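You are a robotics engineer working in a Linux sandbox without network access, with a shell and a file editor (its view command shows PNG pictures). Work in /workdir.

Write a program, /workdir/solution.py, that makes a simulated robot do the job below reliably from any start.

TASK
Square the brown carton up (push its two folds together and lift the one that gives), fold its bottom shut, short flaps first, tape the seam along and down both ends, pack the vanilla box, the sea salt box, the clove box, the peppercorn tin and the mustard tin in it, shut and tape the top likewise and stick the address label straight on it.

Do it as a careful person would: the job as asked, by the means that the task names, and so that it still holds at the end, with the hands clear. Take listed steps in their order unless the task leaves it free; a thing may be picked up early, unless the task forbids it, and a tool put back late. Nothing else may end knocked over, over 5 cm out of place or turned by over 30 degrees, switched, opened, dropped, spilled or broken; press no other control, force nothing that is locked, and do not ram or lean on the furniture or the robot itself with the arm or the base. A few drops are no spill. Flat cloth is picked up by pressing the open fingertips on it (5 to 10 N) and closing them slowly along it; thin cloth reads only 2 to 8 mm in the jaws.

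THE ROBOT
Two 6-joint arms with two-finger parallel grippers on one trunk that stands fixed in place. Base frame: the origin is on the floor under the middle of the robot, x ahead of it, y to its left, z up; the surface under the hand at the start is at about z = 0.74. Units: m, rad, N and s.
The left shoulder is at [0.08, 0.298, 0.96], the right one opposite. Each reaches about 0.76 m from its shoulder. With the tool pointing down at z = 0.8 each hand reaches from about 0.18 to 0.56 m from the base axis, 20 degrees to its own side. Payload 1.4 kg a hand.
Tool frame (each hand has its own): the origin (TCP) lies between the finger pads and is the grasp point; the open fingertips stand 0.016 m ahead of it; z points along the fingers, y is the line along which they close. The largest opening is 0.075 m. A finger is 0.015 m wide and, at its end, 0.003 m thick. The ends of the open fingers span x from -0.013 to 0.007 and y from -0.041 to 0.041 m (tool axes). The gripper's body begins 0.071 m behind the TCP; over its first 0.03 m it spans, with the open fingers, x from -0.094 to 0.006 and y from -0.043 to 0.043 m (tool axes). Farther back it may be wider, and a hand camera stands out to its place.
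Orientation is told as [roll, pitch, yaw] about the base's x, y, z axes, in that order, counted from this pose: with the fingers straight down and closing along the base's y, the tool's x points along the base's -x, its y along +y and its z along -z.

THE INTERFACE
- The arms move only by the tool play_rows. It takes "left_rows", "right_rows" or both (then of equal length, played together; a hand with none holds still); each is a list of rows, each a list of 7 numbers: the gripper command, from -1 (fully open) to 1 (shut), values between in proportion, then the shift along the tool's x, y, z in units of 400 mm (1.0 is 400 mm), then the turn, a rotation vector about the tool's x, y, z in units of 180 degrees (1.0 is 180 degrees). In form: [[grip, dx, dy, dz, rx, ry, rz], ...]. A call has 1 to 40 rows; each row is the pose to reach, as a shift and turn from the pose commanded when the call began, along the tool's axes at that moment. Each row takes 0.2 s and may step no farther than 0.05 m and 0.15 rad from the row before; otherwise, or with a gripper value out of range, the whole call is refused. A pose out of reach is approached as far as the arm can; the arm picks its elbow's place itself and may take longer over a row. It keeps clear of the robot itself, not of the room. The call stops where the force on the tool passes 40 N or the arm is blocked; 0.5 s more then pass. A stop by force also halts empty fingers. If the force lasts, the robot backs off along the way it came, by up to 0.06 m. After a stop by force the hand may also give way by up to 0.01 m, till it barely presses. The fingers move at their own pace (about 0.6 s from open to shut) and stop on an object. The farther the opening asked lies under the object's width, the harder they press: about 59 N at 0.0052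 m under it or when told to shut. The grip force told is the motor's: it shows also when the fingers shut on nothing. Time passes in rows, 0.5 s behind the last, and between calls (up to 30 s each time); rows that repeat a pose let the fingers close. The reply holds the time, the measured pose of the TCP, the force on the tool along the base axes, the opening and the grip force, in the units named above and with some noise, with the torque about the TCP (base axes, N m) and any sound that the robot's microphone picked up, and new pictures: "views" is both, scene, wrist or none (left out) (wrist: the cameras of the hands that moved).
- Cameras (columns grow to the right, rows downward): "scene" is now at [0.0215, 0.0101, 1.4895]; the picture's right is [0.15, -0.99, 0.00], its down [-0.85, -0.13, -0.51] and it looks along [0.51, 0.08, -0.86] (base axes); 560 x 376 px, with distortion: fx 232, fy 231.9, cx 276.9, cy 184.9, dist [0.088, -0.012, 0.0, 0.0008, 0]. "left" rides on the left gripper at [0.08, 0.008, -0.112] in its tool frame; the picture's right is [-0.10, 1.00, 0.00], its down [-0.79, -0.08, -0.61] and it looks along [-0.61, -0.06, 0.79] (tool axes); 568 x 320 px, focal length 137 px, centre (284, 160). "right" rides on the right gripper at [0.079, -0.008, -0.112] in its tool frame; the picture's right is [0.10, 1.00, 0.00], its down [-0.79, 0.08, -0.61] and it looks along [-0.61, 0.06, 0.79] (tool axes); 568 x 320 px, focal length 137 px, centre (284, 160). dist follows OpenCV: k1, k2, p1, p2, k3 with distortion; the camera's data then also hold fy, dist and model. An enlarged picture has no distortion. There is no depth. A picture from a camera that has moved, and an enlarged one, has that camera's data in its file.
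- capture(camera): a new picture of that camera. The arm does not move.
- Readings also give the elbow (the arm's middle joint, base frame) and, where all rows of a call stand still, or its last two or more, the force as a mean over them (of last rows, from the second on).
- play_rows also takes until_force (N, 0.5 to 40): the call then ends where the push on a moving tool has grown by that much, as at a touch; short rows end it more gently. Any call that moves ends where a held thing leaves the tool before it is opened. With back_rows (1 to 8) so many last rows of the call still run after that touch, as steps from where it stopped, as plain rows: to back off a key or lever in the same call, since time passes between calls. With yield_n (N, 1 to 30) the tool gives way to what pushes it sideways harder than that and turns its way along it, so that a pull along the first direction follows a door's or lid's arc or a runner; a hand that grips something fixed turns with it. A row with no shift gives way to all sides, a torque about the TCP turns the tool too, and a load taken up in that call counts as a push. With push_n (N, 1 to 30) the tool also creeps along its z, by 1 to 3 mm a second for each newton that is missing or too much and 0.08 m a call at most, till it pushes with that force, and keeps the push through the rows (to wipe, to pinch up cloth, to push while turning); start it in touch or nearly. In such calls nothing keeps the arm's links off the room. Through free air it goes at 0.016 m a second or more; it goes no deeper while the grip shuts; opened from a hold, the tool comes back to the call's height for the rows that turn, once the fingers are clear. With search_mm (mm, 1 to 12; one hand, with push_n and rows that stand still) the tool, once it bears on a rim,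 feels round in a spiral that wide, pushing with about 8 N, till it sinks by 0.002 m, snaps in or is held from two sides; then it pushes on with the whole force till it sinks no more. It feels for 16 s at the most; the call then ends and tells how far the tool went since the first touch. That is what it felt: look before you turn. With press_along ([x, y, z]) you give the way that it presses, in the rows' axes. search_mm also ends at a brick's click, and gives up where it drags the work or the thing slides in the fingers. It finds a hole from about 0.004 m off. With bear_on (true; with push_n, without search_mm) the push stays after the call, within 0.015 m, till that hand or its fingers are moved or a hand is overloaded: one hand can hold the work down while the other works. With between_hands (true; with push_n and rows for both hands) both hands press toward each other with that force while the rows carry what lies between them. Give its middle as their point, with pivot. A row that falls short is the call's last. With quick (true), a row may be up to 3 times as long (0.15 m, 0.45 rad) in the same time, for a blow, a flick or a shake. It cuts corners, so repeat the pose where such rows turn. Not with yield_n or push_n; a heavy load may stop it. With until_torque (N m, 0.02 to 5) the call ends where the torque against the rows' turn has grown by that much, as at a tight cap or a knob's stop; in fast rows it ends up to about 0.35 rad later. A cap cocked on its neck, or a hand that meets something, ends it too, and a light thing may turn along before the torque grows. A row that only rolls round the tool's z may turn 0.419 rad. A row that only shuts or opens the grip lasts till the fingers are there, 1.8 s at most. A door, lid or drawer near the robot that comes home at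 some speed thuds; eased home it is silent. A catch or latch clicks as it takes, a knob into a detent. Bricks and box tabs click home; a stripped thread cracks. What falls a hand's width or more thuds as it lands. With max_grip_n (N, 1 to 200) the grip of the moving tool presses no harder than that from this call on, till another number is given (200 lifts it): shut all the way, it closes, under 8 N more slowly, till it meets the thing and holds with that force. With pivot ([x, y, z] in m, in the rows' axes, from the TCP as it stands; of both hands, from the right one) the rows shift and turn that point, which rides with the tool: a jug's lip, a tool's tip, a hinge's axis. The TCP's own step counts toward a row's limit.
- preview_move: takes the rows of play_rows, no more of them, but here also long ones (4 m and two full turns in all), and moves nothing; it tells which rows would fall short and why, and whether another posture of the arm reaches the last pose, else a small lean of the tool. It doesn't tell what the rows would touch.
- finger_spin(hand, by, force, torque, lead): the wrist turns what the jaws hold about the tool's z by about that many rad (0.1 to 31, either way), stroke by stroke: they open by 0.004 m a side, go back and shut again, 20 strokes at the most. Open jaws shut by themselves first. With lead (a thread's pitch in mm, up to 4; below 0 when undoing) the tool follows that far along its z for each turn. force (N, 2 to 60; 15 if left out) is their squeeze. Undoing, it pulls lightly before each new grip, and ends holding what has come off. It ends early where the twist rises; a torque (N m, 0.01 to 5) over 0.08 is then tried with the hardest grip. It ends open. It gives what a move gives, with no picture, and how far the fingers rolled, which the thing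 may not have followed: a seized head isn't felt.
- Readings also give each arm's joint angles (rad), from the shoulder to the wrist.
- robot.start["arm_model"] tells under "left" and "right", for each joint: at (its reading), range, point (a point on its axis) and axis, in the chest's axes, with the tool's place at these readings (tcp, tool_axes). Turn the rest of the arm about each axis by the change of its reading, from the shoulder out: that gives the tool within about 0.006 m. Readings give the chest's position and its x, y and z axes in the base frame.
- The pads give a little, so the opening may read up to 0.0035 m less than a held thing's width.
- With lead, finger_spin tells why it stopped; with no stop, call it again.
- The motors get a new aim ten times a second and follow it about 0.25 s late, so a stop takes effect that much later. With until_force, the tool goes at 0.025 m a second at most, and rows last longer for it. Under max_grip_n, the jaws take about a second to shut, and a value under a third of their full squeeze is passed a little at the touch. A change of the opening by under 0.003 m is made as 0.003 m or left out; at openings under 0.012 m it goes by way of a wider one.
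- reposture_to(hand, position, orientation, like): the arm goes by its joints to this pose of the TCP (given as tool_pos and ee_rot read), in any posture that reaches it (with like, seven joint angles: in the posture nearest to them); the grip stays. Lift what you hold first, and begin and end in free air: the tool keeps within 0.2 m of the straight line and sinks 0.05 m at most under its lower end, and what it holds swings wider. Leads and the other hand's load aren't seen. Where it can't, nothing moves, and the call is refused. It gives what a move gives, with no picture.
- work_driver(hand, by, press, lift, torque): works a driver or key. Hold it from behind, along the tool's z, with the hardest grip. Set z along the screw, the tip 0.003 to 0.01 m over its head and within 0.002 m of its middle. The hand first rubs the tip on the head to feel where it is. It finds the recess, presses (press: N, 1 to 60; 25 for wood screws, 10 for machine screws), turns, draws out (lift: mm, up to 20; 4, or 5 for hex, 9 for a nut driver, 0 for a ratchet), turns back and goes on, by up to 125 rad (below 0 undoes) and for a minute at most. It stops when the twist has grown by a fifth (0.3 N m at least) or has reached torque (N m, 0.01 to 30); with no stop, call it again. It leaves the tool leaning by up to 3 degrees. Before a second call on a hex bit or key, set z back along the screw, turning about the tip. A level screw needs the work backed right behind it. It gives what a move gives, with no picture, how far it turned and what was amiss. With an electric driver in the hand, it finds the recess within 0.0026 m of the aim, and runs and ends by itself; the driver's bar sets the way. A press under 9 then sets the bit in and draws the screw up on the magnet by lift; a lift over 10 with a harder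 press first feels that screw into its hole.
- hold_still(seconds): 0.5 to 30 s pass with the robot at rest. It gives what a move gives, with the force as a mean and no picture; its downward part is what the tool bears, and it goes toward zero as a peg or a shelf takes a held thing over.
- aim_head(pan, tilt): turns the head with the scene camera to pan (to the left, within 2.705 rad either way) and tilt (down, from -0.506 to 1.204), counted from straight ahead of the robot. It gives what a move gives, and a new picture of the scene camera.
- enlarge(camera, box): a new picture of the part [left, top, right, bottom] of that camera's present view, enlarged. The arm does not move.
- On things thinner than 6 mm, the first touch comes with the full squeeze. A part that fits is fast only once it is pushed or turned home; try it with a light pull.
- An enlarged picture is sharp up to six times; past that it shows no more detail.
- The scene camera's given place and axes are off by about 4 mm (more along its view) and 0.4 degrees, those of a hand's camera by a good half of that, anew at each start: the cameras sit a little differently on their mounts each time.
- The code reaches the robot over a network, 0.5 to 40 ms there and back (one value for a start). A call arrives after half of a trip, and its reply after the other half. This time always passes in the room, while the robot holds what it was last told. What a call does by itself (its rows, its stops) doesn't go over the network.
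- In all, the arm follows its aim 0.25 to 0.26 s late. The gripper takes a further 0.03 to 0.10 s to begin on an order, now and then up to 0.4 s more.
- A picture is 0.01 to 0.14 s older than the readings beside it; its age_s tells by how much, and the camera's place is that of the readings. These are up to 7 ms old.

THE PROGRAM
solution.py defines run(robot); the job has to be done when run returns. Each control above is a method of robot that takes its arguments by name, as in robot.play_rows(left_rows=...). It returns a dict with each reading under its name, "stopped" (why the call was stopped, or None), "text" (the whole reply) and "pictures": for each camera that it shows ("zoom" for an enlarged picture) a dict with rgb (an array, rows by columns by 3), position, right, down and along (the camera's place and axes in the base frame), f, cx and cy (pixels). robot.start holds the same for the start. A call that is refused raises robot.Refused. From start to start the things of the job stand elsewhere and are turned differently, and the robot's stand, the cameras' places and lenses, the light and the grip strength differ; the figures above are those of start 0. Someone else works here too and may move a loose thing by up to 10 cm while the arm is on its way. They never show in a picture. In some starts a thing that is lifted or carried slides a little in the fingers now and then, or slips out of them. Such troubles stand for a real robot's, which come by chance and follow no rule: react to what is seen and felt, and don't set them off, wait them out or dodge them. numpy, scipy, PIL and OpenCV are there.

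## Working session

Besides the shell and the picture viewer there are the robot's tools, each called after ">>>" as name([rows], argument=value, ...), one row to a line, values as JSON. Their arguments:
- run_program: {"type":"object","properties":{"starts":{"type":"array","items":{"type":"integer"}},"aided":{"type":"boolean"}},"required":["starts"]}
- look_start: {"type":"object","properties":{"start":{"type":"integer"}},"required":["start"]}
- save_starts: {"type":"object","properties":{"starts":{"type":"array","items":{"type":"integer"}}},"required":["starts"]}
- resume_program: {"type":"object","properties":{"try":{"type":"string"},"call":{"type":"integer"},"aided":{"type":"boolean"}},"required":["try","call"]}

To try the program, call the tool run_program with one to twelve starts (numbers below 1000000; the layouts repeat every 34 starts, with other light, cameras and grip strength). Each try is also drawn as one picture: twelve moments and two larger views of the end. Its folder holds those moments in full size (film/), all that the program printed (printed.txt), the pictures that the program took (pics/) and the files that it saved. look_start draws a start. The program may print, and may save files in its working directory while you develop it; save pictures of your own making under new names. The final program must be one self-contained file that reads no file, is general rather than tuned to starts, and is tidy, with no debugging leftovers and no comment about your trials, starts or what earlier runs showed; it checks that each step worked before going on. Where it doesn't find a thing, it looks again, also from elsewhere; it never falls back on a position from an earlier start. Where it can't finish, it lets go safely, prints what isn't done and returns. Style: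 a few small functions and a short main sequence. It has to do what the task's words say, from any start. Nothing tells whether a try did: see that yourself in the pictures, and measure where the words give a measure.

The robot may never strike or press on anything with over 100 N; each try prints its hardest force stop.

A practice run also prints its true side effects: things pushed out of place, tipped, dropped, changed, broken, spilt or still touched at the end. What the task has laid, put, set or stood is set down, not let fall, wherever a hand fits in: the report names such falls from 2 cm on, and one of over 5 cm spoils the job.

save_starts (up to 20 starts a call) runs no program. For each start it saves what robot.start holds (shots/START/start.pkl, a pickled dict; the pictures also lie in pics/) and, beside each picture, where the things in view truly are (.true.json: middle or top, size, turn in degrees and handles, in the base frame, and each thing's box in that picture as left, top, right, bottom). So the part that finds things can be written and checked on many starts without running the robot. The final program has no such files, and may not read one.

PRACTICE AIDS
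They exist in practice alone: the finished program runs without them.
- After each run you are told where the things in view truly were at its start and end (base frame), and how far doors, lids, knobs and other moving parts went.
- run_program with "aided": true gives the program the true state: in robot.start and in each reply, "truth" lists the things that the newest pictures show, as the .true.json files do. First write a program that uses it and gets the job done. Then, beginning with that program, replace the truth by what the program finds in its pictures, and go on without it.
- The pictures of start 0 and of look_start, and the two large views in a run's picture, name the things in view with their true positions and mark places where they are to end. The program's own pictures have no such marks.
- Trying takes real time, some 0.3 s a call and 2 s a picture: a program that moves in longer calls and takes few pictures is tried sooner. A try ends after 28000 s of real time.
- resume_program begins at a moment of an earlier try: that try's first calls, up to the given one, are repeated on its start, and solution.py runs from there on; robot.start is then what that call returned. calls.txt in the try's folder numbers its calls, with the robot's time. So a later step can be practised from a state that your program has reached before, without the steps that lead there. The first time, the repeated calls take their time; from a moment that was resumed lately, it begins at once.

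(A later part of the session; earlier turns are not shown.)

>>> run_program(starts=[240,243,246,249,252,254,258,261,264,267], aided=false)

```text
start 240: the program ran to its end; ended at 1314 s after 564 calls; force stops 0; side effects: none; picture: runs/075_start240/film.png
truly, at the start (base frame, m): brown carton middle [0.46, 0.045, 0.742], turned -85.0 degrees; vanilla box middle [0.485, 0.243, 0.753], turned -90.0 degrees; brown carton inside top [0.415, 0.041, 0.818], turned -85.0 degrees; sea salt box middle [0.586, 0.288, 0.76], turned -109.0 degrees; clove box middle [0.622, 0.393, 0.758], turned 25.0 degrees; peppercorn tin middle [0.607, 0.178, 0.76], turned 97.0 degrees; mustard tin middle [0.4, 0.292, 0.76], turned 102.0 degrees; address label middle [0.683, -0.312, 0.815], turned -75.0 degrees; brown carton front bottom flap middle [0.371, 0.038, 0.742], turned to 0.0 degrees (shut 90.0, open 0.0); brown carton back bottom flap middle [0.383, -0.112, 0.751], turned to 0.0 degrees (shut 90.0, open 0.0); brown carton left bottom flap middle [0.373, 0.068, 0.748], turned to 0.0 degrees (shut 90.0, open 0.0); brown carton back wall middle [0.472, -0.105, 0.751], turned to 178.0 degrees (shut 90.0, open 0.0); brown carton left wall middle [0.457, 0.075, 0.748], turned to 2.0 degrees (shut 90.0, open 0.0); brown carton left top flap middle [0.542, 0.081, 0.748], turned to 0.0 degrees (shut 90.0, open 0.0); brown carton back top flap middle [0.56, -0.098, 0.751], turned to 0.0 degrees (shut 90.0, open 0.0)
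truly, at the end (base frame, m): brown carton middle [0.508, 0.078, 0.792], turned -10.0 degrees; vanilla box middle [0.47, 0.05, 0.76], turned 171.0 degrees; brown carton inside top [0.495, 0.002, 0.748], turned -10.0 degrees; sea salt box middle [0.437, -0.008, 0.767], turned -10.0 degrees; clove box middle [0.567, 0.028, 0.765], turned -10.0 degrees; peppercorn tin middle [0.556, -0.041, 0.767], turned 55.0 degrees; mustard tin middle [0.502, -0.017, 0.765], turned 89.0 degrees; address label middle [0.508, -0.031, 0.845], turned -100.0 degrees; brown carton left top flap middle [0.429, 0.014, 0.839], turned to 89.7 degrees (shut 90.0, open 0.0); brown carton front top flap middle [0.502, 0.04, 0.843], turned to 90.0 degrees (shut 90.0, open 0.0); brown carton back top flap middle [0.492, -0.037, 0.843], turned to 90.1 degrees (shut 90.0, open 0.0); brown carton back wall middle [0.486, -0.075, 0.792], turned to 91.5 degrees (shut 90.0, open 0.0); brown carton left wall middle [0.392, 0.02, 0.792], turned to 88.5 degrees (shut 90.0, open 0.0); brown carton left bottom flap middle [0.429, 0.014, 0.745], turned to 89.7 degrees (shut 90.0, open 0.0); brown carton right top flap middle [0.565, -0.011, 0.839], turned to 89.7 degrees (shut 90.0, open 0.0)
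truly, parts that move: brown carton front bottom flap turns from 90 (shut) to 0 (open) degrees: 0 at the start, 0 to 90.5 on the way, 90 at the end; brown carton back bottom flap turns from 90 (shut) to 0 (open) degrees: 0 at the start, 0 to 90.4 on the way, 90 at the end; brown carton left bottom flap turns from 90 (shut) to 0 (open) degrees: 0 at the start, 0 to 153.7 on the way, 89.7 at the end; brown carton back wall turns from 90 (shut) to 0 (open) degrees: 178 at the start, 45 to 178 on the way, 91.5 at the end; brown carton left wall turns from 90 (shut) to 0 (open) degrees: 2 at the start, 2 to 135 on the way, 88.5 at the end; brown carton left top flap turns from 90 (shut) to 0 (open) degrees: 0 at the start, -52.3 to 132.1 on the way, 89.7 at the end; brown carton back top flap turns from 90 (shut) to 0 (open) degrees: 0 at the start, -6.6 to 90.3 on the way, 90.1 at the end; brown carton front top flap turns from 90 (shut) to 0 (open) degrees: 0 at the start, -0.5 to 90.3 on the way, 90 at the end
Trying again: stopped in row 2 (right hand): the arm was blocked (hand on something outside); the commanded pose is now the measured one

start 243: the program ran to its end; ended at 1403 s after 581 calls; force stops 0; side effects: none; picture: runs/075_start243/film.png
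truly, at the start (base frame, m): brown carton middle [0.45, 0.012, 0.742], turned -3.0 degrees; vanilla box middle [0.386, 0.277, 0.753], turned -67.0 degrees; brown carton inside top [0.448, -0.033, 0.818], turned -3.0 degrees; sea salt box middle [0.676, 0.411, 0.76], turned -3.0 degrees; clove box middle [0.503, 0.323, 0.758], turned 123.0 degrees; peppercorn tin middle [0.646, 0.317, 0.76], turned -72.0 degrees; mustard tin middle [0.517, 0.437, 0.76], turned -42.0 degrees; address label middle [0.516, -0.251, 0.815], turned -86.0 degrees; red tape gun middle [0.49, -0.435, 0.769], turned 15.0 degrees; label feeder middle [0.542, -0.249, 0.777], turned -86.0 degrees; brown carton left bottom flap middle [0.415, -0.071, 0.748], turned to 0.0 degrees (shut 90.0, open 0.0); brown carton front bottom flap middle [0.445, -0.077, 0.742], turned to 0.0 degrees (shut 90.0, open 0.0)
truly, at the end (base frame, m): brown carton middle [0.481, 0.077, 0.792], turned -10.0 degrees; vanilla box middle [0.443, 0.049, 0.76], turned -10.0 degrees; brown carton inside top [0.468, 0.002, 0.748], turned -10.0 degrees; sea salt box middle [0.41, -0.012, 0.767], turned -10.0 degrees; clove box middle [0.542, 0.022, 0.765], turned 171.0 degrees; peppercorn tin middle [0.534, -0.042, 0.767], turned -82.0 degrees; mustard tin middle [0.473, -0.019, 0.765], turned -52.0 degrees; address label middle [0.482, -0.033, 0.845], turned -100.0 degrees; red tape gun middle [0.483, -0.435, 0.769], turned 15.0 degrees; label feeder middle [0.541, -0.249, 0.777], turned -86.0 degrees; brown carton back top flap middle [0.467, -0.038, 0.843], turned to 90.1 degrees (shut 90.0, open 0.0); brown carton back wall middle [0.46, -0.075, 0.792], turned to 92.2 degrees (shut 90.0, open 0.0); brown carton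 left top flap middle [0.403, 0.014, 0.839], turned to 89.9 degrees (shut 90.0, open 0.0); brown carton front top flap middle [0.474, 0.04, 0.843], turned to 90.2 degrees (shut 90.0, open 0.0); brown carton left wall middle [0.365, 0.019, 0.792], turned to 87.8 degrees (shut 90.0, open 0.0); brown carton right top flap middle [0.538, -0.012, 0.839], turned to 89.9 degrees (shut 90.0, open 0.0)
truly, parts that move: brown carton left bottom flap turns from 90 (shut) to 0 (open) degrees: 0 at the start, 0 to 152.7 on the way, 89.7 at the end; brown carton front bottom flap turns from 90 (shut) to 0 (open) degrees: 0 at the start, 0 to 90.4 on the way, 90 at the end; brown carton left top flap turns from 90 (shut) to 0 (open) degrees: 0 at the start, -53.7 to 132.1 on the way, 89.9 at the end; brown carton left wall turns from 90 (shut) to 0 (open) degrees: 2 at the start, 2 to 135 on the way, 87.8 at the end; brown carton front top flap turns from 90 (shut) to 0 (open) degrees: 0 at the start, 0 to 90.3 on the way, 90.2 at the end; brown carton back top flap turns from 90 (shut) to 0 (open) degrees: 0 at the start, -5.5 to 90.3 on the way, 90.1 at the end; brown carton back wall turns from 90 (shut) to 0 (open) degrees: 178 at the start, 45 to 178 on the way, 92.2 at the end; brown carton back bottom flap turns from 90 (shut) to 0 (open) degrees: 0 at the start, 0 to 90.4 on the way, 90 at the end

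start 246: the program ran to its end; ended at 1373 s after 581 calls; force stops 0; side effects: none; picture: runs/075_start246/film.png
truly, at the start (base frame, m): vanilla box middle [0.588, 0.232, 0.753], turned -150.0 degrees; brown carton inside top [0.388, 0.089, 0.818], turned -95.0 degrees; sea salt box middle [0.586, 0.435, 0.76], turned -33.0 degrees; clove box middle [0.659, 0.057, 0.758], turned 163.0 degrees; peppercorn tin middle [0.473, 0.44, 0.76], turned -22.0 degrees; mustard tin middle [0.391, 0.261, 0.76], turned -157.0 degrees; address label middle [0.6, -0.275, 0.815], turned -90.0 degrees; brown carton back bottom flap middle [0.329, -0.056, 0.751], turned to 0.0 degrees (shut 90.0, open 0.0); brown carton back wall middle [0.418, -0.064, 0.751], turned to 178.0 degrees (shut 90.0, open 0.0); brown carton front bottom flap middle [0.343, 0.094, 0.742], turned to 0.0 degrees (shut 90.0, open 0.0); brown carton left bottom flap middle [0.35, 0.123, 0.748], turned to 0.0 degrees (shut 90.0, open 0.0); brown carton back top flap middle [0.506, -0.072, 0.751], turned to 0.0 degrees (shut 90.0, open 0.0); brown carton left wall middle [0.435, 0.115, 0.748], turned to 2.0 degrees (shut 90.0, open 0.0); brown carton front top flap middle [0.52, 0.077, 0.742], turned to 0.0 degrees (shut 90.0, open 0.0); brown carton left top flap middle [0.519, 0.107, 0.748], turned to 0.0 degrees (shut 90.0, open 0.0)
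truly, at the end (base frame, m): brown carton middle [0.508, 0.073, 0.792], turned -9.0 degrees; vanilla box middle [0.467, 0.046, 0.76], turned 174.0 degrees; brown carton inside top [0.496, -0.003, 0.748], turned -9.0 degrees; sea salt box middle [0.442, -0.018, 0.767], turned -9.0 degrees; clove box middle [0.568, 0.024, 0.765], turned 170.0 degrees; peppercorn tin middle [0.562, -0.047, 0.767], turned -62.0 degrees; mustard tin middle [0.504, -0.023, 0.765], turned 169.0 degrees; address label middle [0.508, -0.032, 0.845], turned -99.0 degrees; red tape gun middle [0.491, -0.397, 0.769], turned 6.0 degrees; brown carton back top flap middle [0.496, -0.042, 0.843], turned to 90.0 degrees (shut 90.0, open 0.0); brown carton left top flap middle [0.431, 0.008, 0.839], turned to 89.7 degrees (shut 90.0, open 0.0); brown carton back wall middle [0.49, -0.08, 0.792], turned to 92.1 degrees (shut 90.0, open 0.0); brown carton front top flap middle [0.502, 0.035, 0.843], turned to 89.9 degrees (shut 90.0, open 0.0); brown carton left wall middle [0.393, 0.013, 0.792], turned to 87.9 degrees (shut 90.0, open 0.0); label feeder middle [0.626, -0.275, 0.777], turned -90.0 degrees; brown carton left bottom flap middle [0.431, 0.008, 0.745], turned to 89.7 degrees (shut 90.0, open 0.0)
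truly, parts that move: brown carton back bottom flap turns from 90 (shut) to 0 (open) degrees: 0 at the start, 0 to 90.4 on the way, 90 at the end; brown carton back wall turns from 90 (shut) to 0 (open) degrees: 178 at the start, 45 to 178 on the way, 92.1 at the end; brown carton front bottom flap turns from 90 (shut) to 0 (open) degrees: 0 at the start, 0 to 90.5 on the way, 90 at the end; brown carton left bottom flap turns from 90 (shut) to 0 (open) degrees: 0 at the start, 0 to 153.5 on the way, 89.7 at the end; brown carton back top flap turns from 90 (shut) to 0 (open) degrees: 0 at the start, -6.3 to 90.3 on the way, 90 at the end; brown carton left wall turns from 90 (shut) to 0 (open) degrees: 2 at the start, 2 to 135 on the way, 87.9 at the end; brown carton front top flap turns from 90 (shut) to 0 (open) degrees: 0 at the start, -0.1 to 90.3 on the way, 89.9 at the end; brown carton left top flap turns from 90 (shut) to 0 (open) degrees: 0 at the start, -51.7 to 132 on the way, 89.7 at the end
Trying again: the sea salt box is not where it was
Trying again: stopped in row 8 (left hand): the held thing left the tool; the commanded pose is now the measured one

start 249: the program ran to its end; ended at 1351 s after 551 calls; force stops 0; side effects: none; picture: runs/075_start249/film.png
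truly, at the start (base frame, m): brown carton middle [0.458, -0.08, 0.742], turned -87.0 degrees; vanilla box middle [0.412, 0.303, 0.753], turned -130.0 degrees; brown carton inside top [0.414, -0.083, 0.818], turned -87.0 degrees; sea salt box middle [0.527, 0.252, 0.76], turned 77.0 degrees; clove box middle [0.515, 0.109, 0.758], turned -172.0 degrees; peppercorn tin middle [0.608, 0.177, 0.76], turned 29.0 degrees; mustard tin middle [0.405, 0.146, 0.76], turned -163.0 degrees; address label middle [0.619, -0.408, 0.815], turned -92.0 degrees; red tape gun middle [0.509, -0.574, 0.769], turned -4.0 degrees; brown carton back bottom flap middle [0.377, -0.235, 0.751], turned to 0.0 degrees (shut 90.0, open 0.0); brown carton back wall middle [0.466, -0.23, 0.751], turned to 178.0 degrees (shut 90.0, open 0.0); label feeder middle [0.645, -0.409, 0.777], turned -92.0 degrees; brown carton back top flap middle [0.555, -0.226, 0.751], turned to 0.0 degrees (shut 90.0, open 0.0)
truly, at the end (base frame, m): brown carton middle [0.472, 0.079, 0.792], turned -9.0 degrees; vanilla box middle [0.436, 0.054, 0.76], turned 171.0 degrees; brown carton inside top [0.46, 0.003, 0.748], turned -9.0 degrees; sea salt box middle [0.408, -0.012, 0.767], turned -8.0 degrees; clove box middle [0.533, 0.029, 0.765], turned 171.0 degrees; peppercorn tin middle [0.526, -0.038, 0.767], turned -20.0 degrees; mustard tin middle [0.473, -0.014, 0.766], turned -161.0 degrees; address label middle [0.472, -0.027, 0.845], turned -99.0 degrees; brown carton front top flap middle [0.466, 0.041, 0.843], turned to 90.2 degrees (shut 90.0, open 0.0); brown carton left top flap middle [0.396, 0.014, 0.839], turned to 89.9 degrees (shut 90.0, open 0.0); brown carton back top flap middle [0.461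, -0.036, 0.843], turned to 90.2 degrees (shut 90.0, open 0.0); brown carton back wall middle [0.455, -0.074, 0.792], turned to 92.5 degrees (shut 90.0, open 0.0); brown carton left wall middle [0.358, 0.018, 0.792], turned to 87.5 degrees (shut 90.0, open 0.0); red tape gun middle [0.502, -0.572, 0.769], turned -4.0 degrees; brown carton left bottom flap middle [0.396, 0.014, 0.745], turned to 89.7 degrees (shut 90.0, open 0.0); brown carton front bottom flap middle [0.466, 0.041, 0.742], turned to 90.0 degrees (shut 90.0, open 0.0)
truly, parts that move: brown carton back bottom flap turns from 90 (shut) to 0 (open) degrees: 0 at the start, 0 to 90.4 on the way, 90 at the end; brown carton back wall turns from 90 (shut) to 0 (open) degrees: 178 at the start, 45 to 178 on the way, 92.5 at the end; brown carton back top flap turns from 90 (shut) to 0 (open) degrees: 0 at the start, -5.7 to 90.3 on the way, 90.2 at the end; brown carton left bottom flap turns from 90 (shut) to 0 (open) degrees: 0 at the start, 0 to 152.6 on the way, 89.7 at the end; brown carton front bottom flap turns from 90 (shut) to 0 (open) degrees: 0 at the start, 0 to 90.4 on the way, 90 at the end; brown carton left wall turns from 90 (shut) to 0 (open) degrees: 2 at the start, 2 to 135 on the way, 87.5 at the end; brown carton left top flap turns from 90 (shut) to 0 (open) degrees: 0 at the start, -46.1 to 132 on the way, 89.9 at the end; brown carton front top flap turns from 90 (shut) to 0 (open) degrees: 0 at the start, -0.2 to 90.3 on the way, 90.2 at the end

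start 252: the program ran to its end; ended at 895 s after 377 calls; force stops 0; side effects: none; picture: runs/075_start252/film.png
truly, at the start (base frame, m): vanilla box middle [0.56, 0.338, 0.753], turned -176.0 degrees; brown carton inside top [0.469, -0.086, 0.818], turned -112.0 degrees; sea salt box middle [0.665, 0.082, 0.76], turned -106.0 degrees; clove box middle [0.439, 0.135, 0.758], turned 160.0 degrees; peppercorn tin middle [0.697, 0.177, 0.76], turned -156.0 degrees; mustard tin middle [0.541, 0.097, 0.76], turned 50.0 degrees; address label middle [0.6, -0.414, 0.815], turned -77.0 degrees; red tape gun middle [0.544, -0.563, 0.769], turned 6.0 degrees; brown carton right wall middle [0.443, -0.27, 0.744], turned to 2.0 degrees (shut 90.0, open 0.0); brown carton right bottom flap middle [0.364, -0.238, 0.744], turned to -0.0 degrees (shut 90.0, open 0.0); label feeder middle [0.625, -0.408, 0.777], turned -77.0 degrees; brown carton back wall middle [0.454, -0.242, 0.751], turned to 178.0 degrees (shut 90.0, open 0.0); brown carton back bottom flap middle [0.372, -0.208, 0.751], turned to 0.0 degrees (shut 90.0, open 0.0); brown carton back top flap middle [0.537, -0.275, 0.751], turned to 0.0 degrees (shut 90.0, open 0.0)
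truly, at the end (base frame, m): brown carton middle [0.526, -0.002, 0.792], turned -92.0 degrees; vanilla box middle [0.551, 0.251, 0.753], turned 167.0 degrees; sea salt box middle [0.567, 0.256, 0.786], turned -29.0 degrees; clove box middle [0.423, 0.296, 0.758], turned 180.0 degrees; peppercorn tin middle [0.697, 0.177, 0.76], turned -156.0 degrees; mustard tin middle [0.44, 0.371, 0.76], turned 126.0 degrees; address label middle [0.6, -0.414, 0.815], turned -77.0 degrees; brown carton left top flap middle [0.454, 0.124, 0.873], turned to -27.0 degrees (shut 90.0, open 0.0); brown carton right top flap middle [0.444, -0.124, 0.873], turned to -27.1 degrees (shut 90.0, open 0.0); brown carton left wall middle [0.453, 0.107, 0.792], turned to 88.6 degrees (shut 90.0, open 0.0); brown carton back top flap middle [0.373, 0.001, 0.881], turned to 0.8 degrees (shut 90.0, open 0.0); brown carton right wall middle [0.445, -0.107, 0.792], turned to 88.6 degrees (shut 90.0, open 0.0); brown carton back wall middle [0.372, 0.001, 0.792], turned to 91.4 degrees (shut 90.0, open 0.0); red tape gun middle [0.442, -0.582, 0.769], turned 40.0 degrees; brown carton front top flap middle [0.526, -0.002, 0.881], turned to -0.1 degrees (shut 90.0, open 0.0); brown carton left bottom flap middle [0.453, 0.068, 0.746], turned to 89.9 degrees (shut 90.0, open 0.0)
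truly, parts that move: brown carton right wall turns from 90 (shut) to 0 (open) degrees: 2 at the start, 2 to 92.5 on the way, 88.6 at the end; brown carton right bottom flap turns from 90 (shut) to 0 (open) degrees: -0 at the start, -0 to 151.2 on the way, 89.9 at the end; brown carton back wall turns from 90 (shut) to 0 (open) degrees: 178 at the start, 45 to 178 on the way, 91.4 at the end; brown carton back bottom flap turns from 90 (shut) to 0 (open) degrees: 0 at the start, 0 to 90.4 on the way, 90.1 at the end; brown carton back top flap turns from 90 (shut) to 0 (open) degrees: 0 at the start, -0.6 to 1.2 on the way, 0.8 at the end; brown carton left bottom flap turns from 90 (shut) to 0 (open) degrees: 0 at the start, 0 to 152.6 on the way, 89.9 at the end; brown carton front bottom flap turns from 90 (shut) to 0 (open) degrees: 0 at the start, 0 to 90.4 on the way, 90.2 at the end; brown carton left wall turns from 90 (shut) to 0 (open) degrees: 2 at the start, 2 to 135 on the way, 88.6 at the end
Trying again: the vanilla box is not where it was
Trying again: the vanilla box is not where it was
Trying again: the vanilla box is not where it was
Trying again: the vanilla box is not where it was
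Stopped: the vanilla box is not where it was. Not done: packing it, shutting its top, taping its top, putting the tape gun back, sticking the label on.

start 254: the program ran to its end; ended at 1309 s after 539 calls; force stops 0; side effects: none; picture: runs/075_start254/film.png
truly, at the start (base frame, m): vanilla box middle [0.26, 0.308, 0.753], turned 102.0 degrees; brown carton inside top [0.349, 0.034, 0.818], turned -105.0 degrees; sea salt box middle [0.426, 0.243, 0.76], turned 173.0 degrees; clove box middle [0.512, 0.261, 0.758], turned 156.0 degrees; peppercorn tin middle [0.195, 0.094, 0.76], turned 121.0 degrees; mustard tin middle [0.425, 0.357, 0.76], turned 74.0 degrees; address label middle [0.608, -0.269, 0.815], turned -82.0 degrees; brown carton back bottom flap middle [0.267, -0.099, 0.751], turned to 0.0 degrees (shut 90.0, open 0.0); brown carton back wall middle [0.353, -0.123, 0.751], turned to 178.0 degrees (shut 90.0, open 0.0); brown carton front bottom flap middle [0.306, 0.045, 0.742], turned to 0.0 degrees (shut 90.0, open 0.0); brown carton left bottom flap middle [0.318, 0.073, 0.748], turned to 0.0 degrees (shut 90.0, open 0.0); brown carton left wall middle [0.4, 0.051, 0.748], turned to 2.0 degrees (shut 90.0, open 0.0); brown carton back top flap middle [0.439, -0.146, 0.751], turned to 0.0 degrees (shut 90.0, open 0.0); brown carton left top flap middle [0.482, 0.029, 0.748], turned to 0.0 degrees (shut 90.0, open 0.0); red tape gun middle [0.367, -0.409, 0.769], turned 11.0 degrees
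truly, at the end (base frame, m): brown carton middle [0.513, 0.073, 0.792], turned -9.0 degrees; vanilla box middle [0.473, 0.046, 0.76], turned -9.0 degrees; brown carton inside top [0.502, -0.003, 0.748], turned -9.0 degrees; sea salt box middle [0.446, -0.015, 0.767], turned 171.0 degrees; clove box middle [0.574, 0.025, 0.765], turned 171.0 degrees; peppercorn tin middle [0.565, -0.047, 0.767], turned -77.0 degrees; mustard tin middle [0.511, -0.023, 0.765], turned 37.0 degrees; address label middle [0.514, -0.034, 0.845], turned -99.0 degrees; red tape gun middle [0.38, -0.413, 0.769], turned 11.0 degrees; brown carton back top flap middle [0.501, -0.042, 0.843], turned to 90.1 degrees (shut 90.0, open 0.0); brown carton back wall middle [0.496, -0.08, 0.792], turned to 92.2 degrees (shut 90.0, open 0.0); brown carton left top flap middle [0.437, 0.008, 0.839], turned to 89.8 degrees (shut 90.0, open 0.0); brown carton front top flap middle [0.507, 0.035, 0.843], turned to 89.9 degrees (shut 90.0, open 0.0); brown carton left wall middle [0.399, 0.012, 0.792], turned to 87.8 degrees (shut 90.0, open 0.0); label feeder middle [0.634, -0.265, 0.777], turned -82.0 degrees; brown carton right top flap middle [0.572, -0.015, 0.839], turned to 89.8 degrees (shut 90.0, open 0.0)
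truly, parts that move: brown carton back bottom flap turns from 90 (shut) to 0 (open) degrees: 0 at the start, 0 to 90.4 on the way, 90 at the end; brown carton back wall turns from 90 (shut) to 0 (open) degrees: 178 at the start, 45 to 178 on the way, 92.2 at the end; brown carton front bottom flap turns from 90 (shut) to 0 (open) degrees: 0 at the start, 0 to 90.4 on the way, 90 at the end; brown carton left bottom flap turns from 90 (shut) to 0 (open) degrees: 0 at the start, 0 to 151.9 on the way, 89.7 at the end; brown carton left wall turns from 90 (shut) to 0 (open) degrees: 2 at the start, 2 to 135 on the way, 87.8 at the end; brown carton back top flap turns from 90 (shut) to 0 (open) degrees: 0 at the start, -4.8 to 90.3 on the way, 90.1 at the end; brown carton left top flap turns from 90 (shut) to 0 (open) degrees: 0 at the start, -48.9 to 132 on the way, 89.8 at the end; brown carton front top flap turns from 90 (shut) to 0 (open) degrees: 0 at the start, -0.2 to 90.3 on the way, 89.9 at the end

start 258: the program ran to its end; ended at 1284 s after 529 calls; force stops 0; side effects: none; picture: runs/075_start258/film.png
truly, at the start (base frame, m): vanilla box middle [0.423, 0.378, 0.753], turned -109.0 degrees; brown carton inside top [0.372, 0.089, 0.818], turned -73.0 degrees; sea salt box middle [0.563, 0.198, 0.76], turned -26.0 degrees; clove box middle [0.516, 0.343, 0.758], turned 58.0 degrees; peppercorn tin middle [0.692, 0.374, 0.76], turned 6.0 degrees; mustard tin middle [0.333, 0.406, 0.76], turned 78.0 degrees; address label middle [0.645, -0.306, 0.815], turned -102.0 degrees; brown carton back bottom flap middle [0.372, -0.067, 0.751], turned to 0.0 degrees (shut 90.0, open 0.0); brown carton front bottom flap middle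 [0.33, 0.076, 0.742], turned to 0.0 degrees (shut 90.0, open 0.0); brown carton left bottom flap middle [0.325, 0.106, 0.748], turned to 0.0 degrees (shut 90.0, open 0.0); brown carton back wall middle [0.458, -0.042, 0.751], turned to 178.0 degrees (shut 90.0, open 0.0); brown carton left wall middle [0.406, 0.131, 0.748], turned to 2.0 degrees (shut 90.0, open 0.0); brown carton back top flap middle [0.543, -0.017, 0.751], turned to 0.0 degrees (shut 90.0, open 0.0); brown carton front top flap middle [0.5, 0.127, 0.742], turned to 0.0 degrees (shut 90.0, open 0.0); brown carton left top flap middle [0.488, 0.155, 0.748], turned to 0.0 degrees (shut 90.0, open 0.0)
truly, at the end (base frame, m): brown carton middle [0.51, 0.067, 0.792], turned -8.0 degrees; vanilla box middle [0.471, 0.041, 0.76], turned 166.0 degrees; brown carton inside top [0.499, -0.009, 0.748], turned -8.0 degrees; sea salt box middle [0.437, -0.021, 0.767], turned -8.0 degrees; clove box middle [0.573, 0.02, 0.765], turned -12.0 degrees; peppercorn tin middle [0.566, -0.049, 0.767], turned -9.0 degrees; mustard tin middle [0.506, -0.026, 0.765], turned -15.0 degrees; address label middle [0.509, -0.038, 0.845], turned -98.0 degrees; brown carton left top flap middle [0.434, 0.002, 0.839], turned to 89.7 degrees (shut 90.0, open 0.0); brown carton front top flap middle [0.504, 0.029, 0.843], turned to 89.9 degrees (shut 90.0, open 0.0); brown carton back top flap middle [0.499, -0.048, 0.843], turned to 90.0 degrees (shut 90.0, open 0.0); brown carton back wall middle [0.494, -0.086, 0.792], turned to 92.5 degrees (shut 90.0, open 0.0); brown carton left wall middle [0.396, 0.006, 0.792], turned to 87.5 degrees (shut 90.0, open 0.0); red tape gun middle [0.547, -0.464, 0.769], turned 3.0 degrees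; brown carton left bottom flap middle [0.434, 0.002, 0.745], turned to 89.7 degrees (shut 90.0, open 0.0); brown carton right top flap middle [0.569, -0.021, 0.839], turned to 89.7 degrees (shut 90.0, open 0.0)
truly, parts that move: brown carton back bottom flap turns from 90 (shut) to 0 (open) degrees: 0 at the start, 0 to 90.4 on the way, 90 at the end; brown carton front bottom flap turns from 90 (shut) to 0 (open) degrees: 0 at the start, 0 to 90.4 on the way, 90 at the end; brown carton left bottom flap turns from 90 (shut) to 0 (open) degrees: 0 at the start, 0 to 153.4 on the way, 89.7 at the end; brown carton back wall turns from 90 (shut) to 0 (open) degrees: 178 at the start, 45 to 178 on the way, 92.5 at the end; brown carton left wall turns from 90 (shut) to 0 (open) degrees: 2 at the start, 2 to 135 on the way, 87.5 at the end; brown carton back top flap turns from 90 (shut) to 0 (open) degrees: 0 at the start, -4.9 to 90.3 on the way, 90 at the end; brown carton front top flap turns from 90 (shut) to 0 (open) degrees: 0 at the start, 0 to 90.3 on the way, 89.9 at the end; brown carton left top flap turns from 90 (shut) to 0 (open) degrees: 0 at the start, -52.6 to 132 on the way, 89.7 at the end

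start 261: the program ran to its end; ended at 1426 s after 599 calls; force stops 0; side effects: none; picture: runs/075_start261/film.png
truly, at the start (base frame, m): vanilla box middle [0.431, 0.236, 0.753], turned 53.0 degrees; brown carton inside top [0.474, -0.034, 0.818], turned -94.0 degrees; sea salt box middle [0.576, 0.157, 0.76], turned -79.0 degrees; clove box middle [0.497, 0.374, 0.758], turned 70.0 degrees; peppercorn tin middle [0.319, 0.15, 0.76], turned -6.0 degrees; mustard tin middle [0.284, 0.27, 0.76], turned 12.0 degrees; address label middle [0.602, -0.361, 0.815], turned -92.0 degrees; brown carton back bottom flap middle [0.419, -0.181, 0.751], turned to 0.0 degrees (shut 90.0, open 0.0); brown carton front bottom flap middle [0.43, -0.031, 0.742], turned to 0.0 degrees (shut 90.0, open 0.0); brown carton left bottom flap middle [0.436, -0.002, 0.748], turned to 0.0 degrees (shut 90.0, open 0.0); brown carton back wall middle [0.508, -0.187, 0.751], turned to 178.0 degrees (shut 90.0, open 0.0); brown carton left wall middle [0.52, -0.007, 0.748], turned to 2.0 degrees (shut 90.0, open 0.0); brown carton back top flap middle [0.597, -0.193, 0.751], turned to 0.0 degrees (shut 90.0, open 0.0); brown carton front top flap middle [0.607, -0.044, 0.742], turned to 0.0 degrees (shut 90.0, open 0.0); brown carton left top flap middle [0.605, -0.013, 0.748], turned to 0.0 degrees (shut 90.0, open 0.0); label feeder middle [0.628, -0.362, 0.777], turned -92.0 degrees
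truly, at the end (base frame, m): brown carton middle [0.509, 0.087, 0.792], turned -9.0 degrees; vanilla box middle [0.468, 0.063, 0.76], turned -8.0 degrees; brown carton inside top [0.497, 0.012, 0.748], turned -9.0 degrees; sea salt box middle [0.441, -0.004, 0.767], turned -9.0 degrees; clove box middle [0.571, 0.034, 0.765], turned -8.0 degrees; peppercorn tin middle [0.561, -0.036, 0.767], turned 28.0 degrees; mustard tin middle [0.505, -0.007, 0.765], turned 75.0 degrees; address label middle [0.511, -0.016, 0.845], turned -99.0 degrees; brown carton left top flap middle [0.433, 0.024, 0.839], turned to 89.9 degrees (shut 90.0, open 0.0); red tape gun middle [0.459, -0.538, 0.769], turned -4.0 degrees; brown carton front top flap middle [0.503, 0.05, 0.843], turned to 90.2 degrees (shut 90.0, open 0.0); brown carton back top flap middle [0.497, -0.028, 0.843], turned to 90.1 degrees (shut 90.0, open 0.0); brown carton back wall middle [0.491, -0.065, 0.792], turned to 92.6 degrees (shut 90.0, open 0.0); brown carton left wall middle [0.395, 0.028, 0.792], turned to 87.4 degrees (shut 90.0, open 0.0); label feeder middle [0.628, -0.362, 0.777], turned -92.0 degrees; brown carton left bottom flap middle [0.433, 0.024, 0.745], turned to 89.7 degrees (shut 90.0, open 0.0)
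truly, parts that move: brown carton back bottom flap turns from 90 (shut) to 0 (open) degrees: 0 at the start, 0 to 90.4 on the way, 90 at the end; brown carton front bottom flap turns from 90 (shut) to 0 (open) degrees: 0 at the start, 0 to 90.4 on the way, 90 at the end; brown carton left bottom flap turns from 90 (shut) to 0 (open) degrees: 0 at the start, 0 to 152.5 on the way, 89.7 at the end; brown carton back wall turns from 90 (shut) to 0 (open) degrees: 178 at the start, 45 to 178 on the way, 92.6 at the end; brown carton left wall turns from 90 (shut) to 0 (open) degrees: 2 at the start, 2 to 135 on the way, 87.4 at the end; brown carton back top flap turns from 90 (shut) to 0 (open) degrees: 0 at the start, -3.2 to 90.3 on the way, 90.1 at the end; brown carton front top flap turns from 90 (shut) to 0 (open) degrees: 0 at the start, -0.3 to 90.3 on the way, 90.2 at the end; brown carton left top flap turns from 90 (shut) to 0 (open) degrees: 0 at the start, -50.4 to 132 on the way, 89.9 at the end
Trying again: the peppercorn tin is not where it was
Trying again: the tape was not cut

start 264: the program ran to its end; ended at 1344 s after 556 calls; force stops 0; side effects: none; picture: runs/075_start264/film.png
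truly, at the start (base frame, m): brown carton middle [0.421, -0.022, 0.742], turned -85.0 degrees; vanilla box middle [0.484, 0.158, 0.753], turned 152.0 degrees; brown carton inside top [0.376, -0.026, 0.818], turned -85.0 degrees; sea salt box middle [0.66, 0.173, 0.76], turned -110.0 degrees; clove box middle [0.588, 0.087, 0.758], turned 96.0 degrees; peppercorn tin middle [0.452, 0.322, 0.76], turned -171.0 degrees; mustard tin middle [0.635, 0.316, 0.76], turned 163.0 degrees; address label middle [0.588, -0.35, 0.815], turned -94.0 degrees; brown carton back bottom flap middle [0.345, -0.179, 0.751], turned to 0.0 degrees (shut 90.0, open 0.0); brown carton front bottom flap middle [0.332, -0.03, 0.742], turned to 0.0 degrees (shut 90.0, open 0.0); brown carton left bottom flap middle [0.333, 0.0, 0.748], turned to 0.0 degrees (shut 90.0, open 0.0); brown carton back wall middle [0.433, -0.172, 0.751], turned to 178.0 degrees (shut 90.0, open 0.0); brown carton left wall middle [0.418, 0.008, 0.748], turned to 2.0 degrees (shut 90.0, open 0.0); brown carton back top flap middle [0.522, -0.164, 0.751], turned to 0.0 degrees (shut 90.0, open 0.0); brown carton front top flap middle [0.509, -0.015, 0.742], turned to 0.0 degrees (shut 90.0, open 0.0); brown carton left top flap middle [0.503, 0.015, 0.748], turned to 0.0 degrees (shut 90.0, open 0.0)
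truly, at the end (base frame, m): brown carton middle [0.514, 0.077, 0.792], turned -9.0 degrees; vanilla box middle [0.477, 0.052, 0.76], turned 172.0 degrees; brown carton inside top [0.502, 0.002, 0.748], turned -9.0 degrees; sea salt box middle [0.448, -0.014, 0.767], turned -8.0 degrees; clove box middle [0.579, 0.029, 0.765], turned 172.0 degrees; peppercorn tin middle [0.569, -0.044, 0.767], turned -104.0 degrees; mustard tin middle [0.513, -0.015, 0.766], turned 145.0 degrees; address label middle [0.511, -0.028, 0.845], turned -99.0 degrees; red tape gun middle [0.456, -0.498, 0.769], turned -1.0 degrees; brown carton back top flap middle [0.499, -0.037, 0.843], turned to 90.1 degrees (shut 90.0, open 0.0); brown carton back wall middle [0.493, -0.075, 0.792], turned to 91.4 degrees (shut 90.0, open 0.0); brown carton left top flap middle [0.436, 0.013, 0.839], turned to 89.9 degrees (shut 90.0, open 0.0); brown carton front top flap middle [0.508, 0.04, 0.843], turned to 90.2 degrees (shut 90.0, open 0.0); label feeder middle [0.614, -0.352, 0.777], turned -94.0 degrees; brown carton left wall middle [0.398, 0.018, 0.792], turned to 88.6 degrees (shut 90.0, open 0.0); brown carton right top flap middle [0.571, -0.011, 0.839], turned to 89.9 degrees (shut 90.0, open 0.0)
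truly, parts that move: brown carton back bottom flap turns from 90 (shut) to 0 (open) degrees: 0 at the start, 0 to 90.4 on the way, 90 at the end; brown carton front bottom flap turns from 90 (shut) to 0 (open) degrees: 0 at the start, 0 to 90.5 on the way, 90 at the end; brown carton left bottom flap turns from 90 (shut) to 0 (open) degrees: 0 at the start, 0 to 153 on the way, 89.7 at the end; brown carton back wall turns from 90 (shut) to 0 (open) degrees: 178 at the start, 45 to 178 on the way, 91.4 at the end; brown carton left wall turns from 90 (shut) to 0 (open) degrees: 2 at the start, 2 to 135 on the way, 88.6 at the end; brown carton back top flap turns from 90 (shut) to 0 (open) degrees: 0 at the start, -6.6 to 90.3 on the way, 90.1 at the end; brown carton front top flap turns from 90 (shut) to 0 (open) degrees: 0 at the start, -0.3 to 90.3 on the way, 90.2 at the end; brown carton left top flap turns from 90 (shut) to 0 (open) degrees: 0 at the start, -50.9 to 131 on the way, 89.9 at the end
Trying again: the hand did not get the sea salt box

start 267: the program ran to its end; ended at 1237 s after 516 calls; force stops 0; side effects: none; picture: runs/075_start267/film.png
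truly, at the start (base frame, m): vanilla box middle [0.502, 0.415, 0.753], turned -162.0 degrees; brown carton inside top [0.413, -0.012, 0.818], turned -65.0 degrees; sea salt box middle [0.545, 0.276, 0.76], turned 120.0 degrees; clove box middle [0.387, 0.179, 0.758], turned -87.0 degrees; peppercorn tin middle [0.375, 0.429, 0.76], turned -42.0 degrees; mustard tin middle [0.354, 0.299, 0.76], turned 111.0 degrees; address label middle [0.568, -0.308, 0.815], turned -100.0 degrees; brown carton left bottom flap middle [0.363, -0.003, 0.748], turned to 0.0 degrees (shut 90.0, open 0.0); brown carton front bottom flap middle [0.373, -0.031, 0.742], turned to 0.0 degrees (shut 90.0, open 0.0); brown carton left wall middle [0.44, 0.034, 0.748], turned to 2.0 degrees (shut 90.0, open 0.0); brown carton back bottom flap middle [0.437, -0.167, 0.751], turned to 0.0 degrees (shut 90.0, open 0.0); brown carton left top flap middle [0.517, 0.071, 0.748], turned to 0.0 degrees (shut 90.0, open 0.0); brown carton back wall middle [0.517, -0.128, 0.751], turned to 178.0 degrees (shut 90.0, open 0.0); brown carton back top flap middle [0.598, -0.09, 0.751], turned to 0.0 degrees (shut 90.0, open 0.0)
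truly, at the end (base frame, m): brown carton middle [0.5, 0.073, 0.792], turned -9.0 degrees; vanilla box middle [0.467, 0.045, 0.76], turned 169.0 degrees; brown carton inside top [0.488, -0.002, 0.748], turned -9.0 degrees; sea salt box middle [0.425, -0.017, 0.767], turned 171.0 degrees; clove box middle [0.565, 0.026, 0.765], turned -11.0 degrees; peppercorn tin middle [0.555, -0.044, 0.767], turned -97.0 degrees; mustard tin middle [0.498, -0.018, 0.765], turned 103.0 degrees; address label middle [0.501, -0.034, 0.845], turned -100.0 degrees; red tape gun middle [0.487, -0.462, 0.769], turned -7.0 degrees; brown carton back top flap middle [0.487, -0.041, 0.843], turned to 90.1 degrees (shut 90.0, open 0.0); brown carton back wall middle [0.481, -0.079, 0.792], turned to 92.2 degrees (shut 90.0, open 0.0); label feeder middle [0.594, -0.313, 0.777], turned -100.0 degrees; brown carton left top flap middle [0.423, 0.01, 0.839], turned to 89.8 degrees (shut 90.0, open 0.0); brown carton front top flap middle [0.494, 0.036, 0.843], turned to 90.1 degrees (shut 90.0, open 0.0); brown carton left wall middle [0.385, 0.014, 0.792], turned to 87.8 degrees (shut 90.0, open 0.0); brown carton right top flap middle [0.558, -0.015, 0.839], turned to 89.8 degrees (shut 90.0, open 0.0)
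truly, parts that move: brown carton left bottom flap turns from 90 (shut) to 0 (open) degrees: 0 at the start, 0 to 153.9 on the way, 89.7 at the end; brown carton front bottom flap turns from 90 (shut) to 0 (open) degrees: 0 at the start, 0 to 90.4 on the way, 90 at the end; brown carton left wall turns from 90 (shut) to 0 (open) degrees: 2 at the start, 2 to 135 on the way, 87.8 at the end; brown carton back bottom flap turns from 90 (shut) to 0 (open) degrees: 0 at the start, 0 to 90.4 on the way, 90 at the end; brown carton left top flap turns from 90 (shut) to 0 (open) degrees: 0 at the start, -53.3 to 132 on the way, 89.8 at the end; brown carton back wall turns from 90 (shut) to 0 (open) degrees: 178 at the start, 45 to 178 on the way, 92.2 at the end; brown carton back top flap turns from 90 (shut) to 0 (open) degrees: 0 at the start, -7.9 to 90.3 on the way, 90.1 at the end; brown carton front top flap turns from 90 (shut) to 0 (open) degrees: 0 at the start, 0 to 90.3 on the way, 90.1 at the end
```

```bash
cd /workdir && cp -r src old/src_075 && cp solution.py old/solution_075.py && cat src/g_items.py && ls runs/075_start252/pics | head -80
```

```text
# ---------------------------------------------------------------- the goods

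class Grip:
    """How a hand holds one of the goods: the tool's axes and place in the frame of that thing."""

    def __init__(self, hand, thing, side, lean, back=0.0):
        self.hand, self.thing, self.side, self.width = hand, thing, side, thing.size[1 - side // 90]
        self.axes, self.place = attitude(side, lean), max(thing.size[2] - 0.008, 0.023) * Z - back * thing.size * rz(side)[:, 0]
        self.opening = min(OPEN, self.width + 0.03)

    def best(self, places, axes, opening, boxes, cost):
        """Of some paths of the tool, the best one: its score and its waypoints."""
        self.hand.tip = np.zeros(3)
        axes = np.broadcast_to(axes, places.shape + (3,))
        between = np.concatenate([places, (places[:, 1:] + places[:, :-1]) / 2], 1), np.concatenate([axes, axes[:, 1:]], 1)
        score = rate(self.hand, *between, opening, boxes) - cost
        return score.max(), [way(p, R) for p, R in zip(places[score.argmax()], axes[score.argmax()])]

    def taking(self, boxes, slack=(0,)):
        """The way down to the thing and up with it; the jaws may meet it askew by the angles in slack. A stretched arm is unsteady."""
        thing = self.thing
        g = grid(range(0, 360, 15) if thing.round else (0, 180), [0] if thing.round else slack, slack)
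        frames = rz(thing.place[2] + g[:, 0])
        axes = rz(g[:, 1]) @ frames @ turn(rz(self.side) @ X, g[:, 2] * DEG) @ self.axes
        down = thing.frame()[0] + frames @ self.place + 0.01 * np.abs(np.sin(g[:, 2:] * DEG)) * Z
        farther = inverse(self.hand.base, down + 0.015 * unit(down - self.hand.base), axes, self.hand.offset)[1]
        above = down + 0.03 * Z - 0.04 * axes[..., 2]
        elbow = inverse(self.hand.base, above, axes)[0][:, 2]
        cost = ((g[:, 1:] / 16) ** 2).sum(1) + 50 * max(0, self.width - 0.054) + 10 * np.maximum(-farther, 0) + 18 * np.maximum(0.68 - elbow, 0)
        return self.best(np.stack([above, down, down + 0.05 * Z], 1), axes[:, None], self.opening, boxes, cost)

    def setting(self, spots, worth, boxes, toward):
        """The way down to one of some spots on the table, if possible with the thing's length toward a point."""
        g = grid(range(len(spots)), range(0, 360, 20))
        spots, worth, frames = spots[g[:, 0].astype(int)], worth[g[:, 0].astype(int)], rz(g[:, 1])
        askew = wrap(g[:, 1] - np.arctan2(*(spots - toward).T[1::-1]) / DEG, 180) * (not self.thing.round)
        down = spots + frames @ self.place
        return self.best(np.stack([down + 0.05 * Z, down], 1), (frames @ self.axes)[:, None], self.width + 0.02, boxes, (askew / 50) ** 2 - worth)

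    def stowing(self, carton, boxes):
        """The way down between the long flaps, aside and on down, over the floor to the thing's slot and down, and a first step back."""
        thing, height = self.thing, vec(1, 0.65, 0.3, 0.26, 0.055, 0.05, 0, 0.19)
        g = grid((-100, -90, -80, 80, 90, 100) if thing.round else (-90, 90), (-12, -6, 0, 6, 12), range(-18, 19, 6), (0, 15, 30))
        frames = carton.frame()[1] @ rx(g[:, 1]) @ ry(g[:, 2]) @ rz(g[:, 0])
        floor = np.array([carton.at(*xy, 0.006 - HEIGHT / 2) for xy in [thing.entry * vec(0.2, 1)] * 3 + [thing.entry] * 2 + [thing.slot] * 3])
        middles = floor + ((np.abs(frames[:, 2]) @ thing.size / 2)[:, None] + 0.19 * height)[..., None] * Z
        frames = turn(unit(np.cross(floor[0] - self.hand.base, Z)), g[:, 3:] * height ** 2 * DEG) @ frames[:, None]
        places = middles + frames @ (self.place - thing.size[2] / 2 * Z)
        boxes = [box for box in boxes if box[2] > TABLE + 0.012]
        return self.best(places, frames @ self.axes, self.width + 0.008, boxes, ((g[:, 1:3] / 25) ** 2).sum(1) + g[:, 3] / 200)

    def frame(self, p, R):
        """Where the thing is when the tool is at a pose."""
        return p - R @ self.axes.T @ self.place, R @ self.axes.T

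    def holds(self):
        return abs(self.hand.width - self.width) < 0.007


def pick(bench, grip, points):
    """Take one of the goods, after a last look at where it stands."""
    hand, thing, before = grip.hand, grip.thing, grip.thing.place
    bench.approach({hand: dict(points[0], opening=grip.opening)})
    if not bench.sight(hand, thing):
        raise Failed('the %s is not where it was' % thing.name)
    shift, twist = vec(*(thing.place - before)[:2], 0), rz((thing.place - before)[2] * (not thing.round))
    above, down, up = (way(point['p'] + shift, twist @ point['R']) for point in points)
    bench.move({hand: [above, down]}, 0.08)
    if hand.lag() < 0.014:
        bench.move({hand: way(opening=SHUT, rows=6)}, max_grip_n=16)
    if not grip.holds() or hand.opening:
        bench.move({hand: [way(opening=grip.opening, rows=3), above]}, 0.1)
        raise Failed('the hand did not get the %s' % thing.name)
    corners = grid(*[(-0.5, 0, 0.5)] * 3) * thing.size + thing.size[2] / 2 * Z
    hand.load = np.column_stack([(corners - grip.place) @ grip.axes, np.full(27, 0.002)])
    bench.held[hand] = grip
    bench.move({hand: up}, 0.1)


def lay(bench, grip, down, opening, back):
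    """Set what a hand holds down at a waypoint, let go and draw back."""
    hand = grip.hand
    bench.move({hand: dict(down, push=-1.5 * Z)}, 0.07)
    if not grip.holds():
        raise Failed('the %s slipped from the hand' % grip.thing.name)
    origin, R = grip.frame(*hand.pose())
    grip.thing.place = vec(*origin[:2], np.arctan2(R[1, 0], R[0, 0]) / DEG)
    hand.load = np.zeros((0, 4))
    del bench.held[hand]
    bench.move({hand: [way(opening=opening, push=np.zeros(3), rows=4)] + back}, 0.12)


def free_spots(bench, hand, thing, zone):
    """Places on the table for a thing, clear of the others and handy for packing, and what each is worth."""
    spots = grid(np.arange(0.22, 0.7, 0.02), np.arange(-0.2, 0.7, 0.02), [TABLE])
    radius = 0.006 + 0.42 * np.linalg.norm(thing.size[:2])
    apart = lambda boxes: np.min([distance(spots + 0.005 * Z, box) for box in boxes], 0) - radius
    room, reach = apart(bench.boxes(thing)[1:]), np.linalg.norm((spots - bench.left.base)[:, :2], axis=1)
    worth = 30 * np.minimum(room, 0.045) - 60 * np.clip(0.02 - apart(zone), 0, 0.1) - 15 * np.maximum(np.abs(reach - 0.34) - 0.08, 0) - 1.35
    worth -= 25 * np.maximum(0.33 - spots[:, 0], 0)
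    good = (room > 0.012) & (bench.inside(spots) > radius + 0.01) & (np.linalg.norm((spots - hand.base)[:, :2], axis=1) < 0.68)
    best = np.flatnonzero(good)[np.argsort(-worth[good])[:60:3]]
    return spots[best], worth[best]


def shift(bench, thing, zone):
    """Move one of the goods to a better place on the table, out of a zone."""
    boxes, plans = bench.boxes(thing), []
    for hand in bench.hands:
        spots, worth = free_spots(bench, hand, thing, zone)
        for side, lean, back in itertools.product((0, 90) if 0.055 < thing.size[0] < 0.07 else [0], (0, 10, 20, 30, 40, 50, 55, 60, -40), (0, -0.15) if thing.round else (0, 0.3, -0.3)):
            grip = Grip(hand, thing, side, lean, back)
            score, taking = grip.taking(boxes, range(-30, 31, 10))
            if len(spots) and score > max([-15] + [plan[0] - 3 for plan in plans]):
                more, setting = grip.setting(spots, worth, boxes, bench.left.base)
                plans.append((score + more - abs(lean) / 100 - 3 * abs(back) - thing.round * abs(back) * 10, grip, taking, setting))
    score, grip, taking, setting = max(plans, key=lambda plan: plan[0], default=(-99,) * 4)
    if score < -20:
        raise Failed('no hand can move the ' + thing.name)
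    if np.linalg.norm(setting[1]['p'] - taking[1]['p']) < 0.015:
        return
    bench.park(bench.hands[grip.hand is bench.left], wide=True)
    pick(bench, grip, taking)
    bench.approach({grip.hand: setting[0]}, boxes)
    lay(bench, grip, setting[1], grip.width + 0.02, setting[:1])


def plan_packing(bench, thing, carton):
    """The best grip that takes a thing from the table into a carton: how far it falls short of the ideal, the grip and the way to the thing."""
    boxes, plans = bench.boxes(thing, bench.carton) + carton.boxes(), []
    for lean in (-20, -10, 0, 5, 10, 15, 20, 30, 40, 50):
        grip = Grip(bench.left, thing, 0, lean)
        plans.append((grip.stowing(carton, carton.boxes())[0], grip, *grip.taking(boxes)))
    ideal = max(plan[0] for plan in plans) + 1.5
    return min(((ideal - stowing - min(score, 1.5), grip, taking) for stowing, grip, score, taking in plans), key=lambda plan: plan[0])


def make_room(bench, zone):
    """Move the goods that stand in a zone, or where they could not be packed from."""
    ready = bench.carton.but(place=bench.site, shear=90.0, standing=True, low=np.full(4, 90.0), high=vec(0, -30, 0, -30))
    for thing in sorted(bench.items, key=lambda thing: -thing.place[1]):
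        for _ in range(2):
            near = min(distance(thing.solids()[0], box).min() for box in zone) < 0.005
            if not near and plan_packing(bench, thing, ready)[0] < 1.0:
                break
            insist(bench, shift, thing, zone)


def in_fingers(bench, grip):
    """Correct a grip by how the thing shows between the fingers."""
    def slid(numbers):
        other = copy.copy(grip)
        other.axes, other.place = grip.axes @ ry(numbers[2]), grip.place + grip.axes @ vec(numbers[0], 0, numbers[1])
        return other

    def model(numbers):
        origin, R = slid(numbers).frame(*grip.hand.pose())
        return [(view, [origin + form(box) @ R.T for form, box in grip.thing.parts])]

    view = bench.glance(grip.hand)
    image = view.closed(grip.thing.colour(view).astype(np.float32), grip.hand.pose()[0], 0.008)
    numbers, met = match(model, [image], np.zeros(3), vec(0.006, 0.004, 6), (0.014, 0.01, 0.006, 0.004, 0.004))
    return slid(numbers) if met[0] > 0.5 else grip


def stow(bench, grip, path):
    """Lower what a hand holds into its slot or, where it lands on something there, a little beside it."""
    hand = grip.hand
    for aside in 0.012 * np.array([0 * X, -Y, Y, -X, X]):
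        points = [way(point['p'] + aside, point['R']) for point in path]
        bench.move({hand: points[1:6]}, 0.07)
        if hand.pose()[0][2] < points[5]['p'][2] + 0.012:
            bench.settle(hand)
            return lay(bench, grip, points[6], grip.width + 0.008, points[7:] + points[2::-1])
    bench.move({hand: points[2::-1]}, 0.07)
    raise Failed('the %s finds no room in the carton' % grip.thing.name)


def pack(bench, thing):
    """Put one of the goods into the open carton."""
    if thing in bench.packed:
        return
    carton = bench.see_carton()
    if (np.abs(carton.place - bench.site) > vec(0.04, 0.05, 14)).any():
        spread_short_flaps(bench)
    if plan_packing(bench, thing, carton)[0] > 1.6:
        shift(bench, thing, [site_zone(bench)])
    shortfall, grip, taking = plan_packing(bench, thing, carton)
    if shortfall > 10:
        raise Failed('no grip takes the %s into the carton' % thing.name)
    boxes = bench.boxes(thing)
    pick(bench, grip, taking)
    bench.approach({grip.hand: grip.stowing(carton, boxes)[1][0]}, boxes)
    grip = bench.held[grip.hand] = in_fingers(bench, grip)
    stow(bench, grip, grip.stowing(carton, boxes)[1])
    bench.packed.append(thing)
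000_left.json
000_left.png
000_right.json
000_right.png
000_scene.json
000_scene.png
003_scene.json
003_scene.png
004_zoom.json
004_zoom.png
006_zoom.json
006_zoom.png
007_zoom.json
007_zoom.png
008_zoom.json
008_zoom.png
009_zoom.json
009_zoom.png
011_zoom.json
011_zoom.png
012_zoom.json
012_zoom.png
014_left.json
014_left.png
017_left.json
017_left.png
020_left.json
020_left.png
022_left.json
022_left.png
025_left.json
025_left.png
027_left.json
027_left.png
033_right.json
033_right.png
035_right.json
035_right.png
038_right.json
038_right.png
040_right.json
040_right.png
043_right.json
043_right.png
045_right.json
045_right.png
051_left.json
051_left.png
064_left.json
064_left.png
077_left.json
077_left.png
089_zoom.json
089_zoom.png
090_zoom.json
090_zoom.png
105_zoom.json
105_zoom.png
126_zoom.json
126_zoom.png
127_zoom.json
127_zoom.png
138_zoom.json
138_zoom.png
139_zoom.json
139_zoom.png
156_zoom.json
156_zoom.png
166_zoom.json
166_zoom.png
176_zoom.json
176_zoom.png
199_zoom.json
199_zoom.png
202_right.json
202_right.png
211_right.json
211_right.png
213_zoom.json
213_zoom.png
```

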